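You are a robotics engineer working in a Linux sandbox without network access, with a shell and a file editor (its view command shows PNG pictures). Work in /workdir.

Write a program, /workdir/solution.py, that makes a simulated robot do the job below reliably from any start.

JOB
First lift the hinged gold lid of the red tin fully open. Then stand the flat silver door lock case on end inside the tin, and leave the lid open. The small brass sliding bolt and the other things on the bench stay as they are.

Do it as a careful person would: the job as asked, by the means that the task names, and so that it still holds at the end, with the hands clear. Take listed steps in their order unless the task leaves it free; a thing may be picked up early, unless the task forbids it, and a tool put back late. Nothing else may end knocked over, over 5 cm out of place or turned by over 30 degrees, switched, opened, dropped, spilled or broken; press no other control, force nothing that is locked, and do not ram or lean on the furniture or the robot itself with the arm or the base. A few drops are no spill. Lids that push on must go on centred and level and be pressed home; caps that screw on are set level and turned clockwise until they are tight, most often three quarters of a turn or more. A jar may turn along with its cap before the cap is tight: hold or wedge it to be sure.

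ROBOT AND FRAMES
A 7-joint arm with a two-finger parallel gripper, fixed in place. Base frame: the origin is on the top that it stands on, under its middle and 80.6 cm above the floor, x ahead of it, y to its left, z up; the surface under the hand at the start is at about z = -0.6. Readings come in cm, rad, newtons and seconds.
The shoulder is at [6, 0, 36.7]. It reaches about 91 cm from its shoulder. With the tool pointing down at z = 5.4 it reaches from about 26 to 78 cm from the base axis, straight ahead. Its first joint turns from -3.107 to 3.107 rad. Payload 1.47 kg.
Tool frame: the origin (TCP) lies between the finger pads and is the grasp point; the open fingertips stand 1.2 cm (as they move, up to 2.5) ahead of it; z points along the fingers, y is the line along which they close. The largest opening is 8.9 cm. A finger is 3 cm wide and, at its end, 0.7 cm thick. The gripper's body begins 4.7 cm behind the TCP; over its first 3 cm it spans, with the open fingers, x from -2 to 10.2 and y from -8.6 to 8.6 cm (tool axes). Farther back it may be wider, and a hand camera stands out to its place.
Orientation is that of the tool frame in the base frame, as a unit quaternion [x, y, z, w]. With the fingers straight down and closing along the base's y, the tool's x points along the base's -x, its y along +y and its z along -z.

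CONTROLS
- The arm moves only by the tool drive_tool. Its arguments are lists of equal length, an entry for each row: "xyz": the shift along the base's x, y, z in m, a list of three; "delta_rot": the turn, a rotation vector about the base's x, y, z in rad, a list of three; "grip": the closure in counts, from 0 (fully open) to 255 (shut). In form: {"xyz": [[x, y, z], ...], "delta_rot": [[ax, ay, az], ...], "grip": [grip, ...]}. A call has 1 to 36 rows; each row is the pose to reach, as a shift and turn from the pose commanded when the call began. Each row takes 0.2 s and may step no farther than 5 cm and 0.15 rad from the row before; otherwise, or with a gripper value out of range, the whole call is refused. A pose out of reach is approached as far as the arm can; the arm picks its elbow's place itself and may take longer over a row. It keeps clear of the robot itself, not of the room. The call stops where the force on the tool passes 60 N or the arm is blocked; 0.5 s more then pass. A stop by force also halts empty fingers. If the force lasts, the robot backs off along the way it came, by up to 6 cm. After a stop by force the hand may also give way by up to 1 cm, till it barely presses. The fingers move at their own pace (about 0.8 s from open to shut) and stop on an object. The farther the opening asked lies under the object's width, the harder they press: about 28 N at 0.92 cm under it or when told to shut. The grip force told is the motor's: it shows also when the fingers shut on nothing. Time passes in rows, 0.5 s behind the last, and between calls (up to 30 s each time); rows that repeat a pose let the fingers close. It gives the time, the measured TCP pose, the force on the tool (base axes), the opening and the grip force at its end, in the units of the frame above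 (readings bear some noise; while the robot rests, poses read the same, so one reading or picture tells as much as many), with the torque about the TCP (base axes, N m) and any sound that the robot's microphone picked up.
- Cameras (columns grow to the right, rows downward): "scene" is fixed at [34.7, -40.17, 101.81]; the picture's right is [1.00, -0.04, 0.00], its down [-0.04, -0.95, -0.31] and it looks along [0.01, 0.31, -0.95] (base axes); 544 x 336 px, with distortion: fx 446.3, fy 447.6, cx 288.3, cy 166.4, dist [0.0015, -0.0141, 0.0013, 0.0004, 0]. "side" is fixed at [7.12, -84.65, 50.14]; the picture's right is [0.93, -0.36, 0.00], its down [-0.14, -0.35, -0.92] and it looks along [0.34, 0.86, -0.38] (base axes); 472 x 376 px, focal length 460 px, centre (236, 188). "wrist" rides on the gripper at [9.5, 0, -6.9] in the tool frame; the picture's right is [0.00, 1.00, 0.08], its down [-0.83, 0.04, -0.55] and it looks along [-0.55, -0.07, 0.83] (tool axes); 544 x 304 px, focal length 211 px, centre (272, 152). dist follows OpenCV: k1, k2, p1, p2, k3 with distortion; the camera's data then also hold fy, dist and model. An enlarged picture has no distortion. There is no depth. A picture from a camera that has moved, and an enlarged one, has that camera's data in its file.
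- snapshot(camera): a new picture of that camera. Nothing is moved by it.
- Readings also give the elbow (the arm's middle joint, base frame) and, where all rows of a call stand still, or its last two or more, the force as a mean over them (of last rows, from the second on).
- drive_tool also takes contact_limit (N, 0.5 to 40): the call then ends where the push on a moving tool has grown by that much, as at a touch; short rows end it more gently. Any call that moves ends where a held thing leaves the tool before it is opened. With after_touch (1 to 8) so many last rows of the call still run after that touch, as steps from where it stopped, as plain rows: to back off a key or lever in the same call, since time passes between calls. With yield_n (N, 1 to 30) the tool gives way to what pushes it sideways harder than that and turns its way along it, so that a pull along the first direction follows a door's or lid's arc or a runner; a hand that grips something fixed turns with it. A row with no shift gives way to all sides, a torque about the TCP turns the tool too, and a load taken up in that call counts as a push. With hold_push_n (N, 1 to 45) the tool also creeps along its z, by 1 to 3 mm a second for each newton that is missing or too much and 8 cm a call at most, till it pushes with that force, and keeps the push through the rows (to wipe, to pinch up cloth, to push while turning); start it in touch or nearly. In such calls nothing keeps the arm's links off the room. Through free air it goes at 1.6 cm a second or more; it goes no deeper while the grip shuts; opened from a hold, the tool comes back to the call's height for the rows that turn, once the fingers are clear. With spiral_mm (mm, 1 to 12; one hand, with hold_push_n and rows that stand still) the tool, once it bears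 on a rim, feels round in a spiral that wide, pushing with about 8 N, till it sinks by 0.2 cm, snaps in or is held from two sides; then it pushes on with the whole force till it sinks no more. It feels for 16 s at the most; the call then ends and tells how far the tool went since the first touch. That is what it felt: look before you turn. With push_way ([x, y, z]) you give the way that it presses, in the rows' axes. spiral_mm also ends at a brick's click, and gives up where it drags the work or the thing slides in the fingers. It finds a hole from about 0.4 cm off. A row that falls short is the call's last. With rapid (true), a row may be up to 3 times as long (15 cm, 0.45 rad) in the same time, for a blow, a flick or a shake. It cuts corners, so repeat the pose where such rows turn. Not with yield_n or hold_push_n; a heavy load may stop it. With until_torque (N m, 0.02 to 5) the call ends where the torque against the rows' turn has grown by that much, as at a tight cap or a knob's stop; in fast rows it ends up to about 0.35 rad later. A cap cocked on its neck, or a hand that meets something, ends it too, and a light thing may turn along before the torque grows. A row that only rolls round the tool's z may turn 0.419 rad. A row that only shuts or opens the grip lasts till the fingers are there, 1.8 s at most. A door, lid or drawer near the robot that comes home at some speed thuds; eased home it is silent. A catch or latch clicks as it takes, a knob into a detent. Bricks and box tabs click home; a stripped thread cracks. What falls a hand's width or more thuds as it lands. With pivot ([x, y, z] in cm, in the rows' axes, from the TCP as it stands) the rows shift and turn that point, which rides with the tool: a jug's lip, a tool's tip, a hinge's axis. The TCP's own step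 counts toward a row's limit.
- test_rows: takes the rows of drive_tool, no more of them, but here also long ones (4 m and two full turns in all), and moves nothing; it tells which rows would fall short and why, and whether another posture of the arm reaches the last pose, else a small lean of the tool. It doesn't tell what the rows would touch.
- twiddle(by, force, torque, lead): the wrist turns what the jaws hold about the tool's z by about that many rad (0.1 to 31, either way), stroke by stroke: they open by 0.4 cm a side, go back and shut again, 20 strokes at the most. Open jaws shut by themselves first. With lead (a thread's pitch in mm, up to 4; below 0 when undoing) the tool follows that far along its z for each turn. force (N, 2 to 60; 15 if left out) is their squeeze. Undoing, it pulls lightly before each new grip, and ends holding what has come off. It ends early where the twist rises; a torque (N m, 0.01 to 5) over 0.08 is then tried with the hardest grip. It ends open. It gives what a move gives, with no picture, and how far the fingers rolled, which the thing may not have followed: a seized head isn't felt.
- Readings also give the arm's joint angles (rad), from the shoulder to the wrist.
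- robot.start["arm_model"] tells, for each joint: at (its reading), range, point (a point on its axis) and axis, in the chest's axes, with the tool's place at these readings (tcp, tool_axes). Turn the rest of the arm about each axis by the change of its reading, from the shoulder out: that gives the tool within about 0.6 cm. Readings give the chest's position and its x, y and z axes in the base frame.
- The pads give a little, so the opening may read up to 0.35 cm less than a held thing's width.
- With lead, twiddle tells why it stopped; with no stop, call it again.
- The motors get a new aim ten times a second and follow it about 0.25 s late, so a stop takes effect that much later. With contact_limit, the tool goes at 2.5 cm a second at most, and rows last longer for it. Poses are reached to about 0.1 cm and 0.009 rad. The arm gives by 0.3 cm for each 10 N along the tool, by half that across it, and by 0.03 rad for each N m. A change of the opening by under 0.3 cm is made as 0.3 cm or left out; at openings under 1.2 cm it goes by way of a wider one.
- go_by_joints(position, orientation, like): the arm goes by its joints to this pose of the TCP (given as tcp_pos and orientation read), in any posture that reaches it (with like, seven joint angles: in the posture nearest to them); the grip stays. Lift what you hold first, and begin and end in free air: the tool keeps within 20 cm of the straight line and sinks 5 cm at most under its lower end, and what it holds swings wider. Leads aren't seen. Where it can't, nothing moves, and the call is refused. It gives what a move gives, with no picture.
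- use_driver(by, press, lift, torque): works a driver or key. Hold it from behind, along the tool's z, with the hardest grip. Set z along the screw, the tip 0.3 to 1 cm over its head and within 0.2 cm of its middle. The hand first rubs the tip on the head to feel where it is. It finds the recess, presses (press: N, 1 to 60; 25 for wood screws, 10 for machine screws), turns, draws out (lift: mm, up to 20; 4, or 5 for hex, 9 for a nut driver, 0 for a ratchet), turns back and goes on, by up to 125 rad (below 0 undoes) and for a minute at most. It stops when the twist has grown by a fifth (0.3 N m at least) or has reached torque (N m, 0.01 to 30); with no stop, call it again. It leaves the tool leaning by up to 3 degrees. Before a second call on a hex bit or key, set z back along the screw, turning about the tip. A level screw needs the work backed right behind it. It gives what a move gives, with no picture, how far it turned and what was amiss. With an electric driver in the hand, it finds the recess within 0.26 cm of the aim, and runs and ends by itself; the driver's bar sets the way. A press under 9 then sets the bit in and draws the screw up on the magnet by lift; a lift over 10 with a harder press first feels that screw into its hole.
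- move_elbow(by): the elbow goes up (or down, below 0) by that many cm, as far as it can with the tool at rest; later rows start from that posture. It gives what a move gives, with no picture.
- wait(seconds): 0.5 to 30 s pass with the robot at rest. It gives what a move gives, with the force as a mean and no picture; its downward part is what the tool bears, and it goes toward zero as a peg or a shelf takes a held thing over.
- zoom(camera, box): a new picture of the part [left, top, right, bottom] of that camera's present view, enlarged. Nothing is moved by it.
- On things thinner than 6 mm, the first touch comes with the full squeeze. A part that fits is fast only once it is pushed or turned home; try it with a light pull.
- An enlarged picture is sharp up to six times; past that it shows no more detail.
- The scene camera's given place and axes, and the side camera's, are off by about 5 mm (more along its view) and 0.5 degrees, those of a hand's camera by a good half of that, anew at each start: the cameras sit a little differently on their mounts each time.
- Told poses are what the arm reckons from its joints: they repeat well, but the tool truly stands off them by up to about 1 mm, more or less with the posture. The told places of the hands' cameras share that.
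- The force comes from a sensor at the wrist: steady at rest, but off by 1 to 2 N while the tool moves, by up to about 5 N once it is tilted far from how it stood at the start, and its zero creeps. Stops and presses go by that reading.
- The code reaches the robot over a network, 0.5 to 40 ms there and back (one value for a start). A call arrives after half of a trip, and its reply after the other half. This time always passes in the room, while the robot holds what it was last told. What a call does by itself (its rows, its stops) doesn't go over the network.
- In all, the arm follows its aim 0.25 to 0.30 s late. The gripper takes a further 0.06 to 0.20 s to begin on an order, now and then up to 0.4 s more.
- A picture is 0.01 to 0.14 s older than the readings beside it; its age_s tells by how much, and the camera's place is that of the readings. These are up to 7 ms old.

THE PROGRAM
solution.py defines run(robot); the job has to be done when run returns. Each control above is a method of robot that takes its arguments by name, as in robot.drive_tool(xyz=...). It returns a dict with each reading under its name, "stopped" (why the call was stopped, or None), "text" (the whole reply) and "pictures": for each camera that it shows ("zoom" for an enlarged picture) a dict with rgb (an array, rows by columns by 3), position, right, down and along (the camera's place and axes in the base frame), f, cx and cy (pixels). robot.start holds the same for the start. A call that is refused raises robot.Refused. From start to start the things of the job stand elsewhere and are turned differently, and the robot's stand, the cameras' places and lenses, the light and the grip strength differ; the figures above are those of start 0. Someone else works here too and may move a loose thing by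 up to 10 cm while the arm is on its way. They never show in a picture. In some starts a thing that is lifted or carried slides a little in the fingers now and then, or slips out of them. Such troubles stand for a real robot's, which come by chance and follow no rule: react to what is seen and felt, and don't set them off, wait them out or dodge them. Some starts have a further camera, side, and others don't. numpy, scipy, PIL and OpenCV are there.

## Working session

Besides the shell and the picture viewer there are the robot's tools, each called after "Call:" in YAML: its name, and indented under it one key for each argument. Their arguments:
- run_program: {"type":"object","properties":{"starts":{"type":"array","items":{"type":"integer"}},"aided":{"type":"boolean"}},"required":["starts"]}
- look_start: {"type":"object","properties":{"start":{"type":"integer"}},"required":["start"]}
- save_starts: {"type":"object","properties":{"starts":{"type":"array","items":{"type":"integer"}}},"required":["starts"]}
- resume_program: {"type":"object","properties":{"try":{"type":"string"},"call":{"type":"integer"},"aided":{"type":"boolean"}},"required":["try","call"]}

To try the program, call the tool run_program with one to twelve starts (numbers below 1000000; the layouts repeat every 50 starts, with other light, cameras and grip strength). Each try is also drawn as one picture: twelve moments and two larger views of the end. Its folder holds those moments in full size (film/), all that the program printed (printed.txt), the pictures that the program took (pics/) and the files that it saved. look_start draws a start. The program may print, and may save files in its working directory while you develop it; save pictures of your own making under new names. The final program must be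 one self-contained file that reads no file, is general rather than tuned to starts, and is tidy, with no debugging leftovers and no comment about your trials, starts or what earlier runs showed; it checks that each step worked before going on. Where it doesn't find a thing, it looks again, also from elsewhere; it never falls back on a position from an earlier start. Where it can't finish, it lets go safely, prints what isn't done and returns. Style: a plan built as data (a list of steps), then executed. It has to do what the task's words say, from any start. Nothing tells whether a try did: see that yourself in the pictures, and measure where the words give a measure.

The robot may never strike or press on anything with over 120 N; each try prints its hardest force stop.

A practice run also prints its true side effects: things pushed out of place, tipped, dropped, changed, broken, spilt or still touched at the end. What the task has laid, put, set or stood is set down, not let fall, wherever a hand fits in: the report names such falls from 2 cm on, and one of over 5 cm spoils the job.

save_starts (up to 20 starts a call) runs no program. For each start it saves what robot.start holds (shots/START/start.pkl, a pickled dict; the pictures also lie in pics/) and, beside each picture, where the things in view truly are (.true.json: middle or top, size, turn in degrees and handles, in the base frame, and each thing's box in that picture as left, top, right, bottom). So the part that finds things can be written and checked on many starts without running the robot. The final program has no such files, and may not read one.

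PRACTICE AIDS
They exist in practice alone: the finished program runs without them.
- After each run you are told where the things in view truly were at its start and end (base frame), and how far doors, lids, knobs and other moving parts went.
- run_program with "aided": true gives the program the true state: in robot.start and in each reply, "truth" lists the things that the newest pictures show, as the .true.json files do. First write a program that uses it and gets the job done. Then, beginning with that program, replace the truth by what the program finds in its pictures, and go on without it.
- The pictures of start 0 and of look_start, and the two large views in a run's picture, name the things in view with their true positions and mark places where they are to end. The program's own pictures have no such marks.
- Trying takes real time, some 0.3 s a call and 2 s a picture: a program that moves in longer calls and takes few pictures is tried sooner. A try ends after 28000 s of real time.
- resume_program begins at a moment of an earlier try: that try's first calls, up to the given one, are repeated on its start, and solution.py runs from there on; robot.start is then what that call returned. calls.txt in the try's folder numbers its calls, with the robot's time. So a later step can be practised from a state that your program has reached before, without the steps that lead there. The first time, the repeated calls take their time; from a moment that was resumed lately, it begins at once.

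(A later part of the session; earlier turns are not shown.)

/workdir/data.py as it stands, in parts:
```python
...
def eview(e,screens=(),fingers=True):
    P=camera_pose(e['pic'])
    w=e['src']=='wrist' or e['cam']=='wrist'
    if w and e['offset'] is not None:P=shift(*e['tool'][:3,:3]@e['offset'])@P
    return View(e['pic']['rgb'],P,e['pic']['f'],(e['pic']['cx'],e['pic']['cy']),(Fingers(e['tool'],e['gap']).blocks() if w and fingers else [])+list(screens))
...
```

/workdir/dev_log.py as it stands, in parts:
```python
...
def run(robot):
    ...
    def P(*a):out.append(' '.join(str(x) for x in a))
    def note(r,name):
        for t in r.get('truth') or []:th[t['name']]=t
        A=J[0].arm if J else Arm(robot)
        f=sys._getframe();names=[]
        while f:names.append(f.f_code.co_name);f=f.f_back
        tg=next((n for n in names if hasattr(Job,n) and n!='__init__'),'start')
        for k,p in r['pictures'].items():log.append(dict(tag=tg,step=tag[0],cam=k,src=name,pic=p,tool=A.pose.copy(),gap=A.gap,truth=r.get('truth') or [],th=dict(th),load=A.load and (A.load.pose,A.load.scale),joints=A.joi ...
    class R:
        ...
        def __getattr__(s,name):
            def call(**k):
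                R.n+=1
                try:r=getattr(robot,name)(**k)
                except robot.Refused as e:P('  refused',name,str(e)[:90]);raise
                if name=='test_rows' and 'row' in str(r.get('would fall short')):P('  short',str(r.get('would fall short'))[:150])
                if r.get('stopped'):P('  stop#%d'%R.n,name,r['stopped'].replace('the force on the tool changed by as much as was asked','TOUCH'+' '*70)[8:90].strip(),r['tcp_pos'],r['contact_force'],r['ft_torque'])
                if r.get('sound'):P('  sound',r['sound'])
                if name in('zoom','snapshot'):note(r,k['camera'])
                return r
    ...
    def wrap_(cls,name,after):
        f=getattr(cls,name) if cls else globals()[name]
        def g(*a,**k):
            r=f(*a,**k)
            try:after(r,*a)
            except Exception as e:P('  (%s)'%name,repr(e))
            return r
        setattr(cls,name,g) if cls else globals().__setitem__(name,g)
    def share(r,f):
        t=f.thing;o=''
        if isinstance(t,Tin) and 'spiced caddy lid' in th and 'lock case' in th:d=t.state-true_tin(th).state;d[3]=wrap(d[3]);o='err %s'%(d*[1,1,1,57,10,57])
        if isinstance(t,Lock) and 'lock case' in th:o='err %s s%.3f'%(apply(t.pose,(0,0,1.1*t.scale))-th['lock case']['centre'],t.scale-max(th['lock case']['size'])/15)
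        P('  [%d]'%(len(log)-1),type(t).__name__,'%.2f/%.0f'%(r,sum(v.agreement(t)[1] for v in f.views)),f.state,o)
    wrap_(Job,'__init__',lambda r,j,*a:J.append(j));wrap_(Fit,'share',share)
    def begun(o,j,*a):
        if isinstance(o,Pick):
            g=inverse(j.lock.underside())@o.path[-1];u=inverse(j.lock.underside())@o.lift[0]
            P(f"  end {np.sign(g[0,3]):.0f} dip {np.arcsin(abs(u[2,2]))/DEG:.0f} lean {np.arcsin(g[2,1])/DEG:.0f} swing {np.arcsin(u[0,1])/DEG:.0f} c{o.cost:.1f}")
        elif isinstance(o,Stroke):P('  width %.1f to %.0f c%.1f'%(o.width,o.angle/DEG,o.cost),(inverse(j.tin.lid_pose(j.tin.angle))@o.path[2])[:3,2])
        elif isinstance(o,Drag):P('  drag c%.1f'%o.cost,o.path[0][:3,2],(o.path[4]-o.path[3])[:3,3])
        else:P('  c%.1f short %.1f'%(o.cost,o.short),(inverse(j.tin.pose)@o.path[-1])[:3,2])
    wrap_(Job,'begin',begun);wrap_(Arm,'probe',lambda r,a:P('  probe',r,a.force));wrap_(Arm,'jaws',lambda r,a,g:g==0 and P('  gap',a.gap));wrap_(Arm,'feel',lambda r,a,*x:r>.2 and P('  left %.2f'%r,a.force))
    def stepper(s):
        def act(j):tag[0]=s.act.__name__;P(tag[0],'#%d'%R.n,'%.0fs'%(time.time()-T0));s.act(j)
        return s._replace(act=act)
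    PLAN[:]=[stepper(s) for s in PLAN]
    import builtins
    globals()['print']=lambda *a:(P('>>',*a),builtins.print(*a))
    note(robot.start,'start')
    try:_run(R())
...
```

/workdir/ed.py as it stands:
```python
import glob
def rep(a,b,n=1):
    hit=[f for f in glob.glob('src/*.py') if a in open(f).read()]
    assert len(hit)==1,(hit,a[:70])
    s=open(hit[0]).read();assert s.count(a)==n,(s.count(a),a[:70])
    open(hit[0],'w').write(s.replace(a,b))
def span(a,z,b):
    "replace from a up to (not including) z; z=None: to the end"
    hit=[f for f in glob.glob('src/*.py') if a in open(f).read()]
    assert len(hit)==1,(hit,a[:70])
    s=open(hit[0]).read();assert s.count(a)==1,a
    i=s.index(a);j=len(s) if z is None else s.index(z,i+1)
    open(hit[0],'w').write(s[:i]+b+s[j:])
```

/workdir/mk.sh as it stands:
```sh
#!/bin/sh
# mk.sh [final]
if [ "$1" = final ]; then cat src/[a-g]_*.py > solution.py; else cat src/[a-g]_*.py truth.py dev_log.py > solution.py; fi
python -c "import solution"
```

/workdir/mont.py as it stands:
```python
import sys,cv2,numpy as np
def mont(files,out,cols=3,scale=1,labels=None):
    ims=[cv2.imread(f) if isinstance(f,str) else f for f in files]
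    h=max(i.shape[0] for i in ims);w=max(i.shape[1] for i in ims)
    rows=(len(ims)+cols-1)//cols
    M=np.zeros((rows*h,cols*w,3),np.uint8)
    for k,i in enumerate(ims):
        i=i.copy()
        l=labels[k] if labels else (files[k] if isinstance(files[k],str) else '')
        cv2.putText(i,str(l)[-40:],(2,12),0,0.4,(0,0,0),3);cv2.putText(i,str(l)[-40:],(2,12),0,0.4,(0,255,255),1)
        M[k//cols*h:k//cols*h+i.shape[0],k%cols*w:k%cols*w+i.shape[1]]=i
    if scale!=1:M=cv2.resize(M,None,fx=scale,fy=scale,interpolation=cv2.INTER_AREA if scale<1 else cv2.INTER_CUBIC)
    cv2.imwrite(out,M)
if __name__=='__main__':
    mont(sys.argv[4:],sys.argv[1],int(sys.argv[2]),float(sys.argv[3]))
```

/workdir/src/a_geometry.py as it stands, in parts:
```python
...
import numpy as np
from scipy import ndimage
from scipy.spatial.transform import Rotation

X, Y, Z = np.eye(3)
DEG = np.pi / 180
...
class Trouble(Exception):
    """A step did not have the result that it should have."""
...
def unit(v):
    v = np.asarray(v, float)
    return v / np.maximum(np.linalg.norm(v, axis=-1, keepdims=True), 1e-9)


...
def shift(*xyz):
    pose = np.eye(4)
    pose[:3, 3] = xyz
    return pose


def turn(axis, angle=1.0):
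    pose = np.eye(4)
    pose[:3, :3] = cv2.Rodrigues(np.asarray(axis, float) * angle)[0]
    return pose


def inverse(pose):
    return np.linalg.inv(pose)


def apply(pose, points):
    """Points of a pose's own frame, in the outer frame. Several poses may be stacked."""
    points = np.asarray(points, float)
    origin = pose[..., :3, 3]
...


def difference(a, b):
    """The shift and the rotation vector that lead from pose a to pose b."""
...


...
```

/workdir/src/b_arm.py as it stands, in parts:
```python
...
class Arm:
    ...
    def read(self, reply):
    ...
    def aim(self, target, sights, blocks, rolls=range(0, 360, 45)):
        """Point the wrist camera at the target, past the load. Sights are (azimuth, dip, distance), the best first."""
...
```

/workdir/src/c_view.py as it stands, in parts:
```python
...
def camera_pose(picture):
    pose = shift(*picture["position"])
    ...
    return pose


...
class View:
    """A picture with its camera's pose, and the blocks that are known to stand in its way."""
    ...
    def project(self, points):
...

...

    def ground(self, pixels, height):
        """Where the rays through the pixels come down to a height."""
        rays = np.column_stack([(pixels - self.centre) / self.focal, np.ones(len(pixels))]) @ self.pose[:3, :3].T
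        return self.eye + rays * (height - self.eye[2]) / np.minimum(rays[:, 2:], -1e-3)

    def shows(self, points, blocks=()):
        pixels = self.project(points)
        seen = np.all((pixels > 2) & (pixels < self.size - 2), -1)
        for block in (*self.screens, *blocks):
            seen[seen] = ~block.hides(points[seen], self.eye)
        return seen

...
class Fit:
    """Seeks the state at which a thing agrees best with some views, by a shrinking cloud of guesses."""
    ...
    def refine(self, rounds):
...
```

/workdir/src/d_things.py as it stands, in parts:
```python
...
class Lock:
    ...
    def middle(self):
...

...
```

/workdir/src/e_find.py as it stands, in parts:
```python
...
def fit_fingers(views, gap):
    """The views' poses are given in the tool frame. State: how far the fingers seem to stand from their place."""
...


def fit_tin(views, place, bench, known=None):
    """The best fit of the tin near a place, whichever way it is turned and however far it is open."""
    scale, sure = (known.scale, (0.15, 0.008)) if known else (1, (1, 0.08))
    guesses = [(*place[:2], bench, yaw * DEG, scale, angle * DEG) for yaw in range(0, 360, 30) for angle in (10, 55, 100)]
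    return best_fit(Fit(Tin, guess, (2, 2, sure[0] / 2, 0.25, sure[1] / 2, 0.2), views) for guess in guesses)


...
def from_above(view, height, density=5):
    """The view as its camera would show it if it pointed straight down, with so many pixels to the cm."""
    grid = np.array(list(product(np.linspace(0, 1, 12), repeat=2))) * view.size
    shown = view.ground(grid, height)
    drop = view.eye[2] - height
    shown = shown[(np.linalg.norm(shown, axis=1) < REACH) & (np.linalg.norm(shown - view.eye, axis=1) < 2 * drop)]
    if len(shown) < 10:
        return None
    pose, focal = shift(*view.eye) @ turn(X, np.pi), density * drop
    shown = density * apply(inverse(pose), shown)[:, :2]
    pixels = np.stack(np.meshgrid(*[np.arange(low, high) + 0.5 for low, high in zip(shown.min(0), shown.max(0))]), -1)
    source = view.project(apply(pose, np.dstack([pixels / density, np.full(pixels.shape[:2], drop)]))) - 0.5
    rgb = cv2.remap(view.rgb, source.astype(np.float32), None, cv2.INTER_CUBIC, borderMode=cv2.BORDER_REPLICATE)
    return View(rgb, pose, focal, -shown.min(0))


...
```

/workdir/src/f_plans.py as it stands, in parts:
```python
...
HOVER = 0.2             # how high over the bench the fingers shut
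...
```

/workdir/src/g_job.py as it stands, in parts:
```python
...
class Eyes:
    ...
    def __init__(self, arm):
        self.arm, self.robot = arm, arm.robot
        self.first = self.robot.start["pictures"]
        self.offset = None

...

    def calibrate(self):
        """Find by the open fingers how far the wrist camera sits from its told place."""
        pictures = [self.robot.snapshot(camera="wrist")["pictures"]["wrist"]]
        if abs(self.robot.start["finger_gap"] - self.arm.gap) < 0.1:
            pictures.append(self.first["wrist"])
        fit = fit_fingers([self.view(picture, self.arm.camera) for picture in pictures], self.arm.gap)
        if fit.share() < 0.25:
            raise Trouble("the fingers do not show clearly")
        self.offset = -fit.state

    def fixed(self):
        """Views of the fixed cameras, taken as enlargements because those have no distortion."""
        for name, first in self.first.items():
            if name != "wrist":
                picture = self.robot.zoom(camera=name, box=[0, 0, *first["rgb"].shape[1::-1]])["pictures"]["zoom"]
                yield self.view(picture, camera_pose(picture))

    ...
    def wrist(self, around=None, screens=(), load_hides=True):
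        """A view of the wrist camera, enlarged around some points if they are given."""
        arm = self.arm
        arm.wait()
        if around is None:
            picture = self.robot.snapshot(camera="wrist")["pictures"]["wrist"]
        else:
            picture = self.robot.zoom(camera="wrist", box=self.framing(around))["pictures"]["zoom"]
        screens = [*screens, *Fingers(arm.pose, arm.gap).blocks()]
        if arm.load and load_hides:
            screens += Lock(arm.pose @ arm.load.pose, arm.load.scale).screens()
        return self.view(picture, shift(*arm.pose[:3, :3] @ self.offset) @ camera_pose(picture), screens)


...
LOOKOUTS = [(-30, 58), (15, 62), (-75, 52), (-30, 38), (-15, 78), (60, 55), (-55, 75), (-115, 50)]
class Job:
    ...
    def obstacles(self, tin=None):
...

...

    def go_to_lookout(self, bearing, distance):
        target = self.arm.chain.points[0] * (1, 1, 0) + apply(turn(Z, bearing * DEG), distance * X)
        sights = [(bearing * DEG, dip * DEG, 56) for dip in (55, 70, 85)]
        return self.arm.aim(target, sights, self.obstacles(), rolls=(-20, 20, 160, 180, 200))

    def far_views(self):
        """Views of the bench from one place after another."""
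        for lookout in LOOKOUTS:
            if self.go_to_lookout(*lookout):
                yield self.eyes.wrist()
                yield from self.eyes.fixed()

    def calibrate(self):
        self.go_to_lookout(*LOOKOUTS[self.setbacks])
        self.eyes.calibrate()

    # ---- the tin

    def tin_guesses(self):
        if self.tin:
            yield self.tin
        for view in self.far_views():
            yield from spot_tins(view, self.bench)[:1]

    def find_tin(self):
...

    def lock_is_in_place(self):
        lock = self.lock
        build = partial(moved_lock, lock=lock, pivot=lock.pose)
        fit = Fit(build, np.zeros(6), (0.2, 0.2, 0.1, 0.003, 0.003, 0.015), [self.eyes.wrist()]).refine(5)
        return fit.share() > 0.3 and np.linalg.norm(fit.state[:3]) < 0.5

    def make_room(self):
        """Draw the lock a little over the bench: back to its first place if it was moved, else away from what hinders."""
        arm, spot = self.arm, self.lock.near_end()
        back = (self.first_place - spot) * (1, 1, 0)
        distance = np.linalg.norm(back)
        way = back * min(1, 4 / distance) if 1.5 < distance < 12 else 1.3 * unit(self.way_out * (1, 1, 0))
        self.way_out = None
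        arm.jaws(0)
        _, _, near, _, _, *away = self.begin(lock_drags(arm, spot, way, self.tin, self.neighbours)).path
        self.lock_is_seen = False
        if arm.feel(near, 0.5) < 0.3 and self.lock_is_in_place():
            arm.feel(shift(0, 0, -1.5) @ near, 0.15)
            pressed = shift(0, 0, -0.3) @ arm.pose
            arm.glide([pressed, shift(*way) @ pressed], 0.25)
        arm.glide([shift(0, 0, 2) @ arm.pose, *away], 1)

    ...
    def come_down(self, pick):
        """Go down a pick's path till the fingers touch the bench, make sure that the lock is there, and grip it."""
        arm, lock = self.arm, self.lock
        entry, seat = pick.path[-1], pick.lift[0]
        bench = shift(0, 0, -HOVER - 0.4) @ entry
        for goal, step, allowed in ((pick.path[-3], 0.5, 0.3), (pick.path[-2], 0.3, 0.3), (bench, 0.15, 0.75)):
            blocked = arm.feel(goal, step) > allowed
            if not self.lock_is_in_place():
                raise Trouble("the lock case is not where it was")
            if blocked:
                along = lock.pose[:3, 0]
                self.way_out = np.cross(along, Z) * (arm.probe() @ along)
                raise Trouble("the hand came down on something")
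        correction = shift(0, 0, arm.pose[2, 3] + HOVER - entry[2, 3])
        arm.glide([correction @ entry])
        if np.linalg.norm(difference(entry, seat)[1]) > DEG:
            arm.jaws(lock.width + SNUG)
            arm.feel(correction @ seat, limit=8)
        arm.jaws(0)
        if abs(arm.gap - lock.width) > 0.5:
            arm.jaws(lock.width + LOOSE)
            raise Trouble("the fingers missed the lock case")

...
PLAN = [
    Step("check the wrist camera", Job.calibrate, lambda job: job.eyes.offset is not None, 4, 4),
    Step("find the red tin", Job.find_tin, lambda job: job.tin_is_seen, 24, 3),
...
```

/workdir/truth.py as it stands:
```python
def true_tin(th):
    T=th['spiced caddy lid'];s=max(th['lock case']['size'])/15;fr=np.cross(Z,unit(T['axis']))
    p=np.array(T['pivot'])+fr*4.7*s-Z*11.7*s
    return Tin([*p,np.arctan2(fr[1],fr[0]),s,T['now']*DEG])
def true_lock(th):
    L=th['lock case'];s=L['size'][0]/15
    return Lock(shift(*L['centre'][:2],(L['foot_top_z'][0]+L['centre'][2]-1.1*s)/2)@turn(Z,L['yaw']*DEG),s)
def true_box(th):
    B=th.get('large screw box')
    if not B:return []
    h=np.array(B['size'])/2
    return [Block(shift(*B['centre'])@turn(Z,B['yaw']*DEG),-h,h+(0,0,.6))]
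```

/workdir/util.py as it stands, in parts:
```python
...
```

```bash
cd /workdir && cat > e6.py <<'E'
from ed import *
rep('from scipy import ndimage\n','from scipy import ndimage\nfrom scipy.optimize import least_squares\n')
span('    def ground(self','    def shows(','''    def rays(self, pixels):
        return unit(np.insert((pixels - self.centre) / self.focal, 2, 1, axis=-1)) @ self.pose[:3, :3].T

    def ground(self, pixels, height):
        """Where the rays through the pixels come down to a height."""
        rays = self.rays(pixels)
        return self.eye + rays * (height - self.eye[2]) / np.minimum(rays[:, 2:], -1e-3)

    def colours(self, points):
        """A picture of a grid of points."""
        pixels = self.project(points).astype(np.float32) - 0.5
        return cv2.remap(self.rgb, pixels, None, cv2.INTER_CUBIC, borderMode=cv2.BORDER_REPLICATE)

''')
rep('''    source = view.project(apply(pose, np.dstack([pixels / density, np.full(pixels.shape[:2], drop)]))) - 0.5
    rgb = cv2.remap(view.rgb, source.astype(np.float32), None, cv2.INTER_CUBIC, borderMode=cv2.BORDER_REPLICATE)
    return View(rgb, pose, focal, -shown.min(0))
''','''    return View(view.colours(apply(pose, np.insert(pixels / density, 2, drop, axis=-1))), pose, focal, -shown.min(0))
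''')
rep('def fit_tin(views','''def fit_tilt(views, tools):
    """The turn in the tool frame that brings two views into line which were taken from one place, rolled differently."""
    first, second = views

    def afar(pixels):
        return first.eye + 80 * first.rays(pixels + 0.5)

    grid = np.dstack(np.meshgrid(*map(np.arange, first.size)))
    greys = [cv2.cvtColor(rgb, cv2.COLOR_RGB2GRAY) for rgb in (first.rgb, second.colours(afar(grid)))]
    shared = first.shows(afar(grid)) & second.shows(afar(grid))
    corners = cv2.goodFeaturesToTrack(greys[0], 150, 0.003, 6, mask=cv2.erode(shared.astype(np.uint8), np.ones((15, 15))))
    details = [cv2.addWeighted(grey, 2, cv2.GaussianBlur(grey, (0, 0), 8), -2, 128) for grey in greys]
    matches = cv2.calcOpticalFlowPyrLK(*details, corners, None, maxLevel=2)[0]

    def misses(tilt):
        a, b = (apply(tool @ turn(tilt) @ inverse(tool), afar(pixels.reshape(-1, 2))) for tool, pixels in zip(tools, (corners, matches)))
        return first.project(a) - first.project(b)

    tilt = least_squares(lambda tilt: np.append(misses(tilt), 300 * tilt), np.zeros(3), loss="soft_l1", f_scale=0.5).x
    if np.median(np.linalg.norm(misses(tilt), axis=1)) > 1:
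        raise Trouble("its pictures do not match")
    return turn(tilt)


def fit_tin(views''')
span('''        self.offset = None''','    def fixed(self','''        self.correction, self.is_checked = np.eye(4), False

    @staticmethod
    def view(picture, pose, screens=()):
        return View(picture["rgb"], pose, picture["f"], (picture["cx"], picture["cy"]), screens)

    def correct(self, motion):
        """The wrist camera truly sits where this motion in the tool frame takes it."""
        self.correction, self.arm.camera = motion @ self.correction, motion @ self.arm.camera

    def correct_by_fingers(self):
        pictures = [self.robot.snapshot(camera="wrist")["pictures"]["wrist"]]
        if abs(self.robot.start["finger_gap"] - self.arm.gap) < 0.1:
            pictures.append(self.first["wrist"])
        fit = fit_fingers([self.view(picture, self.arm.camera) for picture in pictures], self.arm.gap)
        if fit.share() < 0.25:
            raise Trouble("the fingers do not show clearly")
        self.correct(shift(*-fit.state))

''')
rep("return self.view(picture, shift(*arm.pose[:3, :3] @ self.offset) @ camera_pose(picture), screens)",
    "return self.view(picture, arm.pose @ self.correction @ inverse(arm.pose) @ camera_pose(picture), screens)")
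span('    def go_to_lookout','    def far_views','''    def go_to_lookout(self, bearing, distance, dips=(55, 70, 85), rolls=(-20, 20, 160, 180, 200)):
        target = self.arm.chain.points[0] * (1, 1, 0) + apply(turn(Z, bearing * DEG), distance * X)
        return self.arm.aim(target, [(bearing * DEG, dip * DEG, 56) for dip in dips], self.obstacles(), rolls)

''')
span('    def calibrate(self):\n        self.go_to','    # ---- the tin','''    def calibrate(self):
        """Find the wrist camera's shift from its told place by the fingers, and its tilt by turning it upside down."""
        lookout, views, tools = LOOKOUTS[self.setbacks], [], []
        self.go_to_lookout(*lookout, [65])
        self.eyes.correct_by_fingers()
        for rolls in ((140, 180, 220), (-20, 20)):
            if not self.go_to_lookout(*lookout, [65], rolls):
                raise Trouble("it cannot be turned round")
            views.append(self.eyes.wrist())
            tools.append(self.arm.pose)
        self.eyes.correct(fit_tilt(views, tools))
        self.eyes.is_checked = True

''')
rep("job.eyes.offset is not None","job.eyes.is_checked")
span('    def lock_is_in_place','    def make_room','''    def lock_offset(self):
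        """From near by: how far, along the bench, the lock lies from where it was found. It has to be little."""
        lock = self.lock
        build = partial(moved_lock, lock=lock, pivot=shift(*lock.middle()))
        fit = Fit(build, np.zeros(6), (0.2, 0.2, 0.1, 0.003, 0.003, 0.015), [self.eyes.wrist()]).refine(5)
        if fit.share() < 0.3 or np.linalg.norm(fit.state[:2]) > 0.6:
            raise Trouble("the lock case is not where it was")
        return fit.state[:3] * (1, 1, 0)

''')
E
python e6.py; python - <<'E'
import sys;sys.path.insert(0,'/workdir')
from ed import *
span('    def lock_offset','    def make_room','''    def lock_is_in_place(self):
        lock = self.lock
        build = partial(moved_lock, lock=lock, pivot=lock.pose)
        fit = Fit(build, np.zeros(6), (0.2, 0.2, 0.1, 0.003, 0.003, 0.015), [self.eyes.wrist()]).refine(5)
        return fit.share() > 0.3 and np.all(np.abs(fit.state[:3]) < np.add((0.5, 0.35, 0.7), 0.03 * self.setbacks))

''')
rep("(bench, 0.15, 0.75)):","(bench, 0.15, 1.0)):")
rep("bench = shift(0, 0, -HOVER - 0.4) @ entry","bench = shift(0, 0, -HOVER - 0.6) @ entry")
s=open('dev_log.py').read().replace("offset=J[0].eyes.offset if J else None","offset=J[0].eyes.correction if J else None")
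s=s.replace("wrap_(Job,'begin',begun);","wrap_(Job,'begin',begun);wrap_(None,'fit_tilt',lambda r,*a:P('  tilt',difference(np.eye(4),r)[1]@J[0].arm.camera[:3,:3]/DEG));")
s=s.replace("        t=f.thing;o=''\n","        t=f.thing;o=''\n        if sys._getframe(2).f_code.co_name=='<lambda>':return\n")
s=s.replace("P('  refused',name,str(e)[:90])","P('  refused',name,str(e)[:40],J[0].arm.joints,np.array(k.get('like',0)))")
open('dev_log.py','w').write(s)
s=open('data.py').read().replace("if w and e['offset'] is not None:P=shift(*e['tool'][:3,:3]@e['offset'])@P","if w and e['offset'] is not None:P=(shift(*e['tool'][:3,:3]@e['offset']) if e['offset'].ndim==1 else e['tool']@e['offset']@inverse(e['tool']))@P")
open('data.py','w').write(s)
E
./mk.sh; grep -h "^  left" runs/01[4-8]*/dev.txt -B1 | grep -A1 "TOUCH \[[-0-9. ,]*, [23]\.[0-9]*\]" | grep left | awk '{print $2}' | sort -n | tr '\n' ' '
```

```text
0.22 0.27 0.30 0.31 0.32 0.33 0.34 0.39 0.45 0.54 0.55 0.56 0.59 2.65 
```

```bash
cd /workdir && ./mk.sh && echo "PLAN[:]=PLAN[:3]" >> solution.py
```

```text
(no output)
```

Call:
run_program:
  starts: [15,2,5,6]
  aided: true

```text
start 15: the program ran to its end; ended at 66 s after 53 calls; force stops 0; side effects: none; picture: runs/019_start15/film.png
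truly, at the start (base frame, cm): spiced caddy lid middle [22.1, -57.4, 12.6], turned to -0.0 degrees (shut 0.0, open 105.0); lock case middle [52.4, -48.8, 0.9], turned -46.0 degrees; pencil gauge middle [41.4, -20.7, 1.7], turned -121.0 degrees; gauge fence middle [39.9, -23.2, 1.8], slid to 0.0 (shut 0.0, open 7.8); bevel tongue middle [37.2, -4.6, 1.8], turned to 0.0 degrees (shut 0.0, open 90.0); strap hinge middle [46.2, -17.7, -0.1], turned -66.0 degrees; grinding disc middle [58.2, -34.7, 9.3], turned -36.0 degrees; steel butt hinge leaf middle [47.6, -11.2, -0.1], turned to -0.0 degrees (shut 0.0, open 175.0); sliding bevel middle [37.2, -4.8, 0.6], turned -88.0 degrees; red clamp jaw middle [28.9, -7.2, 0.8], slid to -3.64 (shut -3.6, open 11.4); sliding clamp middle [31.0, -31.8, 0.8], turned -86.0 degrees; strap hinge leaf middle [49.2, -24.2, -0.1], turned to -0.0 degrees (shut 0.0, open 175.0); steel butt hinge middle [49.8, -7.9, -0.1], turned -124.0 degrees; brass butt hinge leaf middle [46.0, -2.8, -0.1], turned to -0.0 degrees (shut 0.0, open 175.0); blue clamp jaw middle [32.0, -30.1, 0.8], slid to -3.64 (shut -3.6, open 11.4); masking film roll middle [66.5, -11.6, 6.5], turned -69.0 degrees
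truly, at the end (base frame, cm): spiced caddy lid middle [22.1, -57.4, 12.6], turned to -0.0 degrees (shut 0.0, open 105.0); lock case middle [52.4, -48.8, 0.9], turned -46.0 degrees; grinding disc middle [58.2, -34.7, 9.3], turned -36.0 degrees; bolt knob middle [37.6, -41.0, 1.0], slid to -0.0 (shut 0.0, open 2.9); barrel bolt middle [37.6, -41.5, 0.6], turned -85.0 degrees; large screw box middle [59.0, -36.9, 4.4], turned -58.0 degrees; gauge fence middle [39.9, -23.2, 1.8], slid to 0.0 (shut 0.0, open 7.8); blue clamp jaw middle [32.0, -30.1, 0.8], slid to -3.64 (shut -3.6, open 11.4); strap hinge leaf middle [49.2, -24.2, -0.1], turned to -0.0 degrees (shut 0.0, open 175.0); pencil gauge middle [41.4, -20.7, 1.7], turned -121.0 degrees; sliding clamp middle [31.0, -31.8, 0.8], turned -86.0 degrees; lock latch middle [56.6, -48.5, 0.7], slid to -0.0 (shut 0.0, open 1.2); door spindle middle [49.9, -53.6, 0.1], turned -46.0 degrees; strap hinge middle [46.2, -17.7, -0.1], turned -66.0 degrees; digital caliper middle [20.9, -37.1, 0.3], turned -81.0 degrees; caliper jaw middle [21.2, -30.8, 0.5], slid to -0.0 (shut 0.0, open 11.0)
truly, parts that move: spiced caddy lid turns from 0 (shut) to 105 (open) degrees: -0 at the start, -0 to -0 on the way, -0 at the end; gauge fence slides from 0 (shut) to 78 (open) mm: 0 at the start, 0 to 0 on the way, 0 at the end; bevel tongue turns from 0 (shut) to 90 (open) degrees: 0 at the start, 0 to 0 on the way, 0 at the end; steel butt hinge leaf turns from 0 (shut) to 175 (open) degrees: -0 at the start, -0 to -0 on the way, -0 at the end; red clamp jaw slides from -36 (shut) to 114 (open) mm: -36.4 at the start, -36.4 to -36.4 on the way, -36.4 at the end; strap hinge leaf turns from 0 (shut) to 175 (open) degrees: -0 at the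 start, -0 to -0 on the way, -0 at the end; brass butt hinge leaf turns from 0 (shut) to 175 (open) degrees: -0 at the start, -0 to -0 on the way, -0 at the end; blue clamp jaw slides from -36 (shut) to 114 (open) mm: -36.4 at the start, -36.4 to -36.4 on the way, -36.4 at the end
Done: the lid is open and the lock case stands in the tin.

start 2: the program ran to its end; ended at 71 s after 54 calls; force stops 0; side effects: none; picture: runs/019_start2/film.png
truly, at the start (base frame, cm): spiced caddy lid middle [6.3, -56.9, 11.5], turned to -0.0 degrees (shut 0.0, open 105.0); lock case middle [48.8, -51.6, 0.3], turned -38.0 degrees; spiced tea caddy middle [6.2, -56.8, 5.1], turned 52.0 degrees; digital caliper middle [12.1, -35.3, -0.4], turned -49.0 degrees; caliper jaw middle [9.0, -29.8, -0.1], slid to -0.0 (shut 0.0, open 11.0); blue clamp jaw middle [26.9, -31.9, 0.1], slid to -3.28 (shut -3.3, open 10.3); sliding clamp middle [26.0, -33.5, 0.1], turned -87.0 degrees
truly, at the end (base frame, cm): spiced caddy lid middle [6.3, -56.9, 11.5], turned to -0.0 degrees (shut 0.0, open 105.0); lock case middle [48.8, -51.6, 0.3], turned -38.0 degrees; bolt knob middle [38.8, -38.5, 0.3], slid to -0.0 (shut 0.0, open 2.8); barrel bolt middle [39.0, -39.0, 0.0], turned -68.0 degrees; grinding disc middle [60.3, -38.5, 8.0], turned -64.0 degrees; gauge fence middle [35.4, -26.4, 1.1], slid to 0.0 (shut 0.0, open 7.5); large screw box middle [60.0, -40.5, 3.4], turned -86.0 degrees; lock latch middle [52.9, -50.8, 0.0], slid to -0.0 (shut 0.0, open 1.1); door spindle middle [44.4, -56.4, -0.4], turned -34.0 degrees; blue clamp jaw middle [26.9, -31.9, 0.1], slid to -3.28 (shut -3.3, open 10.3); pencil gauge middle [35.4, -23.6, 1.0], turned -89.0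 degrees; strap hinge leaf middle [46.4, -24.4, -0.7], turned to -0.0 degrees (shut 0.0, open 175.0); door spindle middle [43.6, -61.2, -0.4], turned -9.0 degrees; sliding clamp middle [26.0, -33.5, 0.1], turned -87.0 degrees; strap hinge middle [42.2, -18.5, -0.7], turned -55.0 degrees; backing pad middle [58.0, -24.2, 0.4], turned 127.0 degrees
truly, parts that move: spiced caddy lid turns from 0 (shut) to 105 (open) degrees: -0 at the start, -0 to -0 on the way, -0 at the end; caliper jaw slides from 0 (shut) to 110 (open) mm: -0 at the start, -0 to -0 on the way, -0 at the end; blue clamp jaw slides from -33 (shut) to 103 (open) mm: -32.8 at the start, -32.8 to -32.8 on the way, -32.8 at the end; bolt knob slides from 0 (shut) to 28 (open) mm: -0 at the start, -0 to -0 on the way, -0 at the end; gauge fence slides from 0 (shut) to 75 (open) mm: 0 at the start, 0 to 0 on the way, 0 at the end; strap hinge leaf turns from 0 (shut) to 175 (open) degrees: -0 at the start, -0 to -0 on the way, -0 at the end; steel butt hinge leaf turns from 0 (shut) to 175 (open) degrees: -0 at the start, -0 to -0 on the way, -0 at the end; bevel tongue turns from 0 (shut) to 90 (open) degrees: 0 at the start, 0 to 0 on the way, 0 at the end
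Done: the lid is open and the lock case stands in the tin.

start 5: the program ran to its end; ended at 64 s after 53 calls; force stops 0; side effects: none; picture: runs/019_start5/film.png
truly, at the start (base frame, cm): spiced caddy lid middle [61.4, -31.9, 13.9], turned to 11.9 degrees (shut 0.0, open 105.0); lock case middle [73.1, -15.7, 1.2], turned -4.0 degrees; bevel tongue middle [34.4, 12.4, 1.8], turned to 0.0 degrees (shut 0.0, open 90.0); sliding bevel middle [34.5, 12.3, 0.8], turned -49.0 degrees; red clamp jaw middle [29.2, 6.5, 1.0], slid to -3.63 (shut -3.6, open 11.4); steel butt hinge leaf middle [45.0, 11.5, 0.1], turned to -0.0 degrees (shut 0.0, open 175.0); steel butt hinge middle [44.2, 15.0, 0.1], turned -77.0 degrees; masking film roll middle [58.6, 19.9, 7.6], turned -15.0 degrees; brass butt hinge leaf middle [38.6, 19.2, 0.1], turned to -0.0 degrees (shut 0.0, open 175.0); pencil gauge middle [50.4, 1.7, 1.8], turned -38.0 degrees; sliding clamp middle [29.5, 4.5, 1.0], turned -47.0 degrees; brass butt hinge middle [37.5, 22.0, 0.1], turned -69.0 degrees; strap hinge middle [49.5, 8.7, 0.1], turned -42.0 degrees; gauge fence middle [52.6, 0.0, 1.9], slid to 0.0 (shut 0.0, open 7.4); angle bracket middle [26.8, 23.4, 3.0], turned -48.0 degrees; angle bracket middle [32.1, 28.0, 3.0], turned -49.0 degrees
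truly, at the end (base frame, cm): spiced caddy lid middle [61.4, -31.9, 13.9], turned to 11.9 degrees (shut 0.0, open 105.0); lock case middle [73.1, -15.7, 1.2], turned -4.0 degrees; bolt knob middle [53.9, -10.9, 1.3], slid to -0.0 (shut 0.0, open 3.0); barrel bolt middle [54.0, -11.4, 0.9], turned -75.0 degrees; grinding disc middle [73.9, 1.2, 9.8], turned -24.0 degrees; gauge fence middle [52.6, 0.0, 1.9], slid to 0.0 (shut 0.0, open 7.4); blue clamp jaw middle [45.2, -12.4, 1.0], slid to -3.63 (shut -3.6, open 11.4); large screw box middle [75.1, -0.7, 4.7], turned -46.0 degrees; pencil gauge middle [50.4, 1.7, 1.8], turned -38.0 degrees; spiced tea caddy middle [61.4, -31.9, 6.2], turned 180.0 degrees; strap hinge leaf middle [54.3, 4.3, 0.2], turned to -0.0 degrees (shut 0.0, open 175.0); lock latch middle [76.1, -12.7, 0.9], slid to -0.0 (shut 0.0, open 1.2); sliding clamp middle [45.4, -14.5, 1.0], turned -50.0 degrees; door spindle middle [74.4, -21.1, 0.4], turned -6.0 degrees; strap hinge middle [49.5, 8.7, 0.1], turned -42.0 degrees; door spindle middle [76.0, -26.1, 0.4], turned 17.0 degrees
truly, parts that move: spiced caddy lid turns from 0 (shut) to 105 (open) degrees: 11.9 at the start, 11.9 to 11.9 on the way, 11.9 at the end; bevel tongue turns from 0 (shut) to 90 (open) degrees: 0 at the start, 0 to 0 on the way, 0 at the end; red clamp jaw slides from -36 (shut) to 114 (open) mm: -36.3 at the start, -36.3 to -36.3 on the way, -36.3 at the end; steel butt hinge leaf turns from 0 (shut) to 175 (open) degrees: -0 at the start, -0 to -0 on the way, -0 at the end; brass butt hinge leaf turns from 0 (shut) to 175 (open) degrees: -0 at the start, -0 to -0 on the way, -0 at the end; gauge fence slides from 0 (shut) to 74 (open) mm: 0 at the start, 0 to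 0 on the way, 0 at the end; blue clamp jaw slides from -36 (shut) to 114 (open) mm: -36.3 at the start, -36.3 to -36.3 on the way, -36.3 at the end; strap hinge leaf turns from 0 (shut) to 175 (open) degrees: -0 at the start, -0 to -0 on the way, -0 at the end
Done: the lid is open and the lock case stands in the tin.

start 6: the program ran to its end; ended at 65 s after 53 calls; force stops 0; side effects: none; picture: runs/019_start6/film.png
truly, at the start (base frame, cm): spiced caddy lid middle [18.1, -51.3, 11.5], turned to -0.0 degrees (shut 0.0, open 105.0); lock case middle [51.5, -47.3, 0.7], turned -50.0 degrees; inside of the spiced caddy top [18.1, -51.2, -0.1], turned -42.0 degrees; grinding disc middle [59.7, -33.1, 8.5], turned -64.0 degrees; bolt knob middle [38.9, -38.5, 0.9], slid to -0.0 (shut 0.0, open 2.8); barrel bolt middle [39.1, -38.9, 0.5], turned -58.0 degrees; gauge fence middle [42.7, -23.1, 1.9], slid to 0.0 (shut 0.0, open 8.6); blue clamp jaw middle [28.6, -30.4, 0.6], slid to -3.25 (shut -3.3, open 10.2); pencil gauge middle [40.5, -20.8, 1.8], turned -47.0 degrees; large screw box middle [59.4, -35.1, 4.0], turned -86.0 degrees; sliding clamp middle [27.7, -32.0, 0.6], turned -86.0 degrees; spiced tea caddy middle [18.1, -51.2, 5.4], turned -42.0 degrees; door spindle middle [46.9, -52.5, 0.0], turned -35.0 degrees; strap hinge leaf middle [47.4, -20.7, -0.2], turned to -0.0 degrees (shut 0.0, open 175.0); digital caliper middle [18.6, -33.4, 0.2], turned -84.0 degrees; lock latch middle [55.4, -47.3, 0.5], slid to -0.0 (shut 0.0, open 1.1)
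truly, at the end (base frame, cm): spiced caddy lid middle [18.1, -51.3, 11.5], turned to -0.0 degrees (shut 0.0, open 105.0); lock case middle [51.5, -47.3, 0.7], turned -50.0 degrees; inside of the spiced caddy top [18.1, -51.2, -0.1], turned -42.0 degrees; grinding disc middle [59.7, -33.1, 8.5], turned -64.0 degrees; bolt knob middle [38.9, -38.5, 0.9], slid to -0.0 (shut 0.0, open 2.8); barrel bolt middle [39.1, -38.9, 0.5], turned -58.0 degrees; gauge fence middle [42.7, -23.1, 1.9], slid to 0.0 (shut 0.0, open 8.6); large screw box middle [59.4, -35.1, 4.0], turned -86.0 degrees; pencil gauge middle [40.5, -20.8, 1.8], turned -47.0 degrees; blue clamp jaw middle [28.6, -30.4, 0.6], slid to -3.25 (shut -3.3, open 10.2); strap hinge leaf middle [47.4, -20.7, -0.2], turned to -0.0 degrees (shut 0.0, open 175.0); lock latch middle [55.4, -47.3, 0.5], slid to -0.0 (shut 0.0, open 1.1); sliding clamp middle [27.7, -32.0, 0.6], turned -86.0 degrees; door spindle middle [46.9, -52.5, 0.0], turned -35.0 degrees; backing pad middle [59.0, -20.2, 0.9], turned -90.0 degrees; strap hinge middle [46.4, -13.8, -0.2], turned -82.0 degrees
truly, parts that move: spiced caddy lid turns from 0 (shut) to 105 (open) degrees: -0 at the start, -0 to -0 on the way, -0 at the end; bolt knob slides from 0 (shut) to 28 (open) mm: -0 at the start, -0 to -0 on the way, -0 at the end; gauge fence slides from 0 (shut) to 86 (open) mm: 0 at the start, 0 to 0 on the way, 0 at the end; blue clamp jaw slides from -33 (shut) to 102 (open) mm: -32.5 at the start, -32.5 to -32.5 on the way, -32.5 at the end; strap hinge leaf turns from 0 (shut) to 175 (open) degrees: -0 at the start, -0 to -0 on the way, -0 at the end; lock latch slides from 0 (shut) to 11 (open) mm: -0 at the start, -0 to -0 on the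 way, -0 at the end; steel butt hinge leaf turns from 0 (shut) to 175 (open) degrees: -0 at the start, -0 to -0 on the way, -0 at the end; bevel tongue turns from 0 (shut) to 90 (open) degrees: 0 at the start, 0 to 0 on the way, 0 at the end
Done: the lid is open and the lock case stands in the tin.
```

```bash
cd /workdir && cat runs/019*/dev.txt | cut -c1-150
```

```text
calibrate #0 0s
  [3] Fingers 0.69/24 [-0.08 -0.02 -0.27] 
  tilt [0.43 0.28 0.02]
find_tin #17 19s
  [8] Tin 0.49/185 [ 22.05 -57.29  -0.08   5.63   1.07  -0.02] err [ 0.06 -0.01  0.18  0.24 -0.03 -0.9 ]
find_lock #35 43s
  [10] Lock 0.54/80 [ 52.25 -48.71  -0.09   5.48   1.07] err [-0.15  0.09  0.19] s-0.004
  [11] Lock 0.45/153 [ 52.26 -48.7   -0.08   5.48   1.06] err [-0.14  0.1   0.19] s-0.009
  [11] Carton 0.51/140 [ 58.67 -36.84   0.03   2.14  17.12  11.91   9.33] 
>> Done: the lid is open and the lock case stands in the tin.
end #53 74s
calibrate #0 0s
  [3] Fingers 0.65/21 [-0.03  0.46 -0.34] 
  tilt [ 0.25 -0.49  0.78]
find_tin #17 21s
  [9] Tin 0.46/188 [  6.33 -56.76  -0.84   5.6    1.03   0.01] err [ 0.13  0.06  0.05 -0.44 -0.    0.33]
find_lock #36 52s
  [11] Lock 0.55/75 [ 48.84 -51.45  -0.84   5.6    1.03] err [ 0.04  0.15 -0.  ] s-0.004
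  [12] Lock 0.50/143 [ 48.83 -51.43  -0.73   5.6    1.03] err [0.03 0.17 0.1 ] s-0.007
  [12] Carton 0.54/138 [ 60.13 -40.46  -0.83   1.63  15.52  12.38   8.7 ] 
>> Done: the lid is open and the lock case stands in the tin.
end #54 79s
calibrate #0 0s
  [3] Fingers 0.64/27 [-0.14  0.04 -0.09] 
  tilt [ 0.24 -0.09 -0.12]
find_tin #17 21s
  [8] Tin 0.48/221 [ 61.44 -31.89   0.11   1.57   1.07   0.2 ] err [ 0.04 -0.04  0.17  0.17 -0.03 -0.53]
find_lock #35 44s
  [10] Lock 0.58/80 [ 73.05 -15.83   0.08   6.21   1.07] err [-0.05 -0.13  0.06] s-0.007
  [11] Lock 0.48/151 [ 73.05 -15.81   0.07  -0.07   1.07] err [-0.05 -0.11  0.05] s-0.004
  [11] Carton 0.62/113 [74.96 -0.86  0.1   2.33 17.06 13.01  9.59] 
>> Done: the lid is open and the lock case stands in the tin.
end #53 72s
calibrate #0 0s
  [3] Fingers 0.67/23 [ 0.11  0.14 -0.53] 
  tilt [0.41 0.22 0.1 ]
find_tin #17 20s
  [8] Tin 0.48/183 [ 18.02 -51.18  -0.4    3.99   0.99   0.  ] err [-0.1   0.03  0.03  0.04  0.01  0.26]
find_lock #35 44s
  [10] Lock 0.52/73 [ 51.42 -47.19  -0.39   5.42   0.99] err [-0.08  0.11  0.01] s0.001
  [11] Lock 0.45/141 [ 51.42 -47.22  -0.25   5.42   0.99] err [-0.08  0.08  0.14] s-0.003
  [11] Carton 0.52/131 [ 59.08 -35.17  -0.31   1.64  15.54  11.78   8.8 ] 
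>> Done: the lid is open and the lock case stands in the tin.
end #53 72s
```

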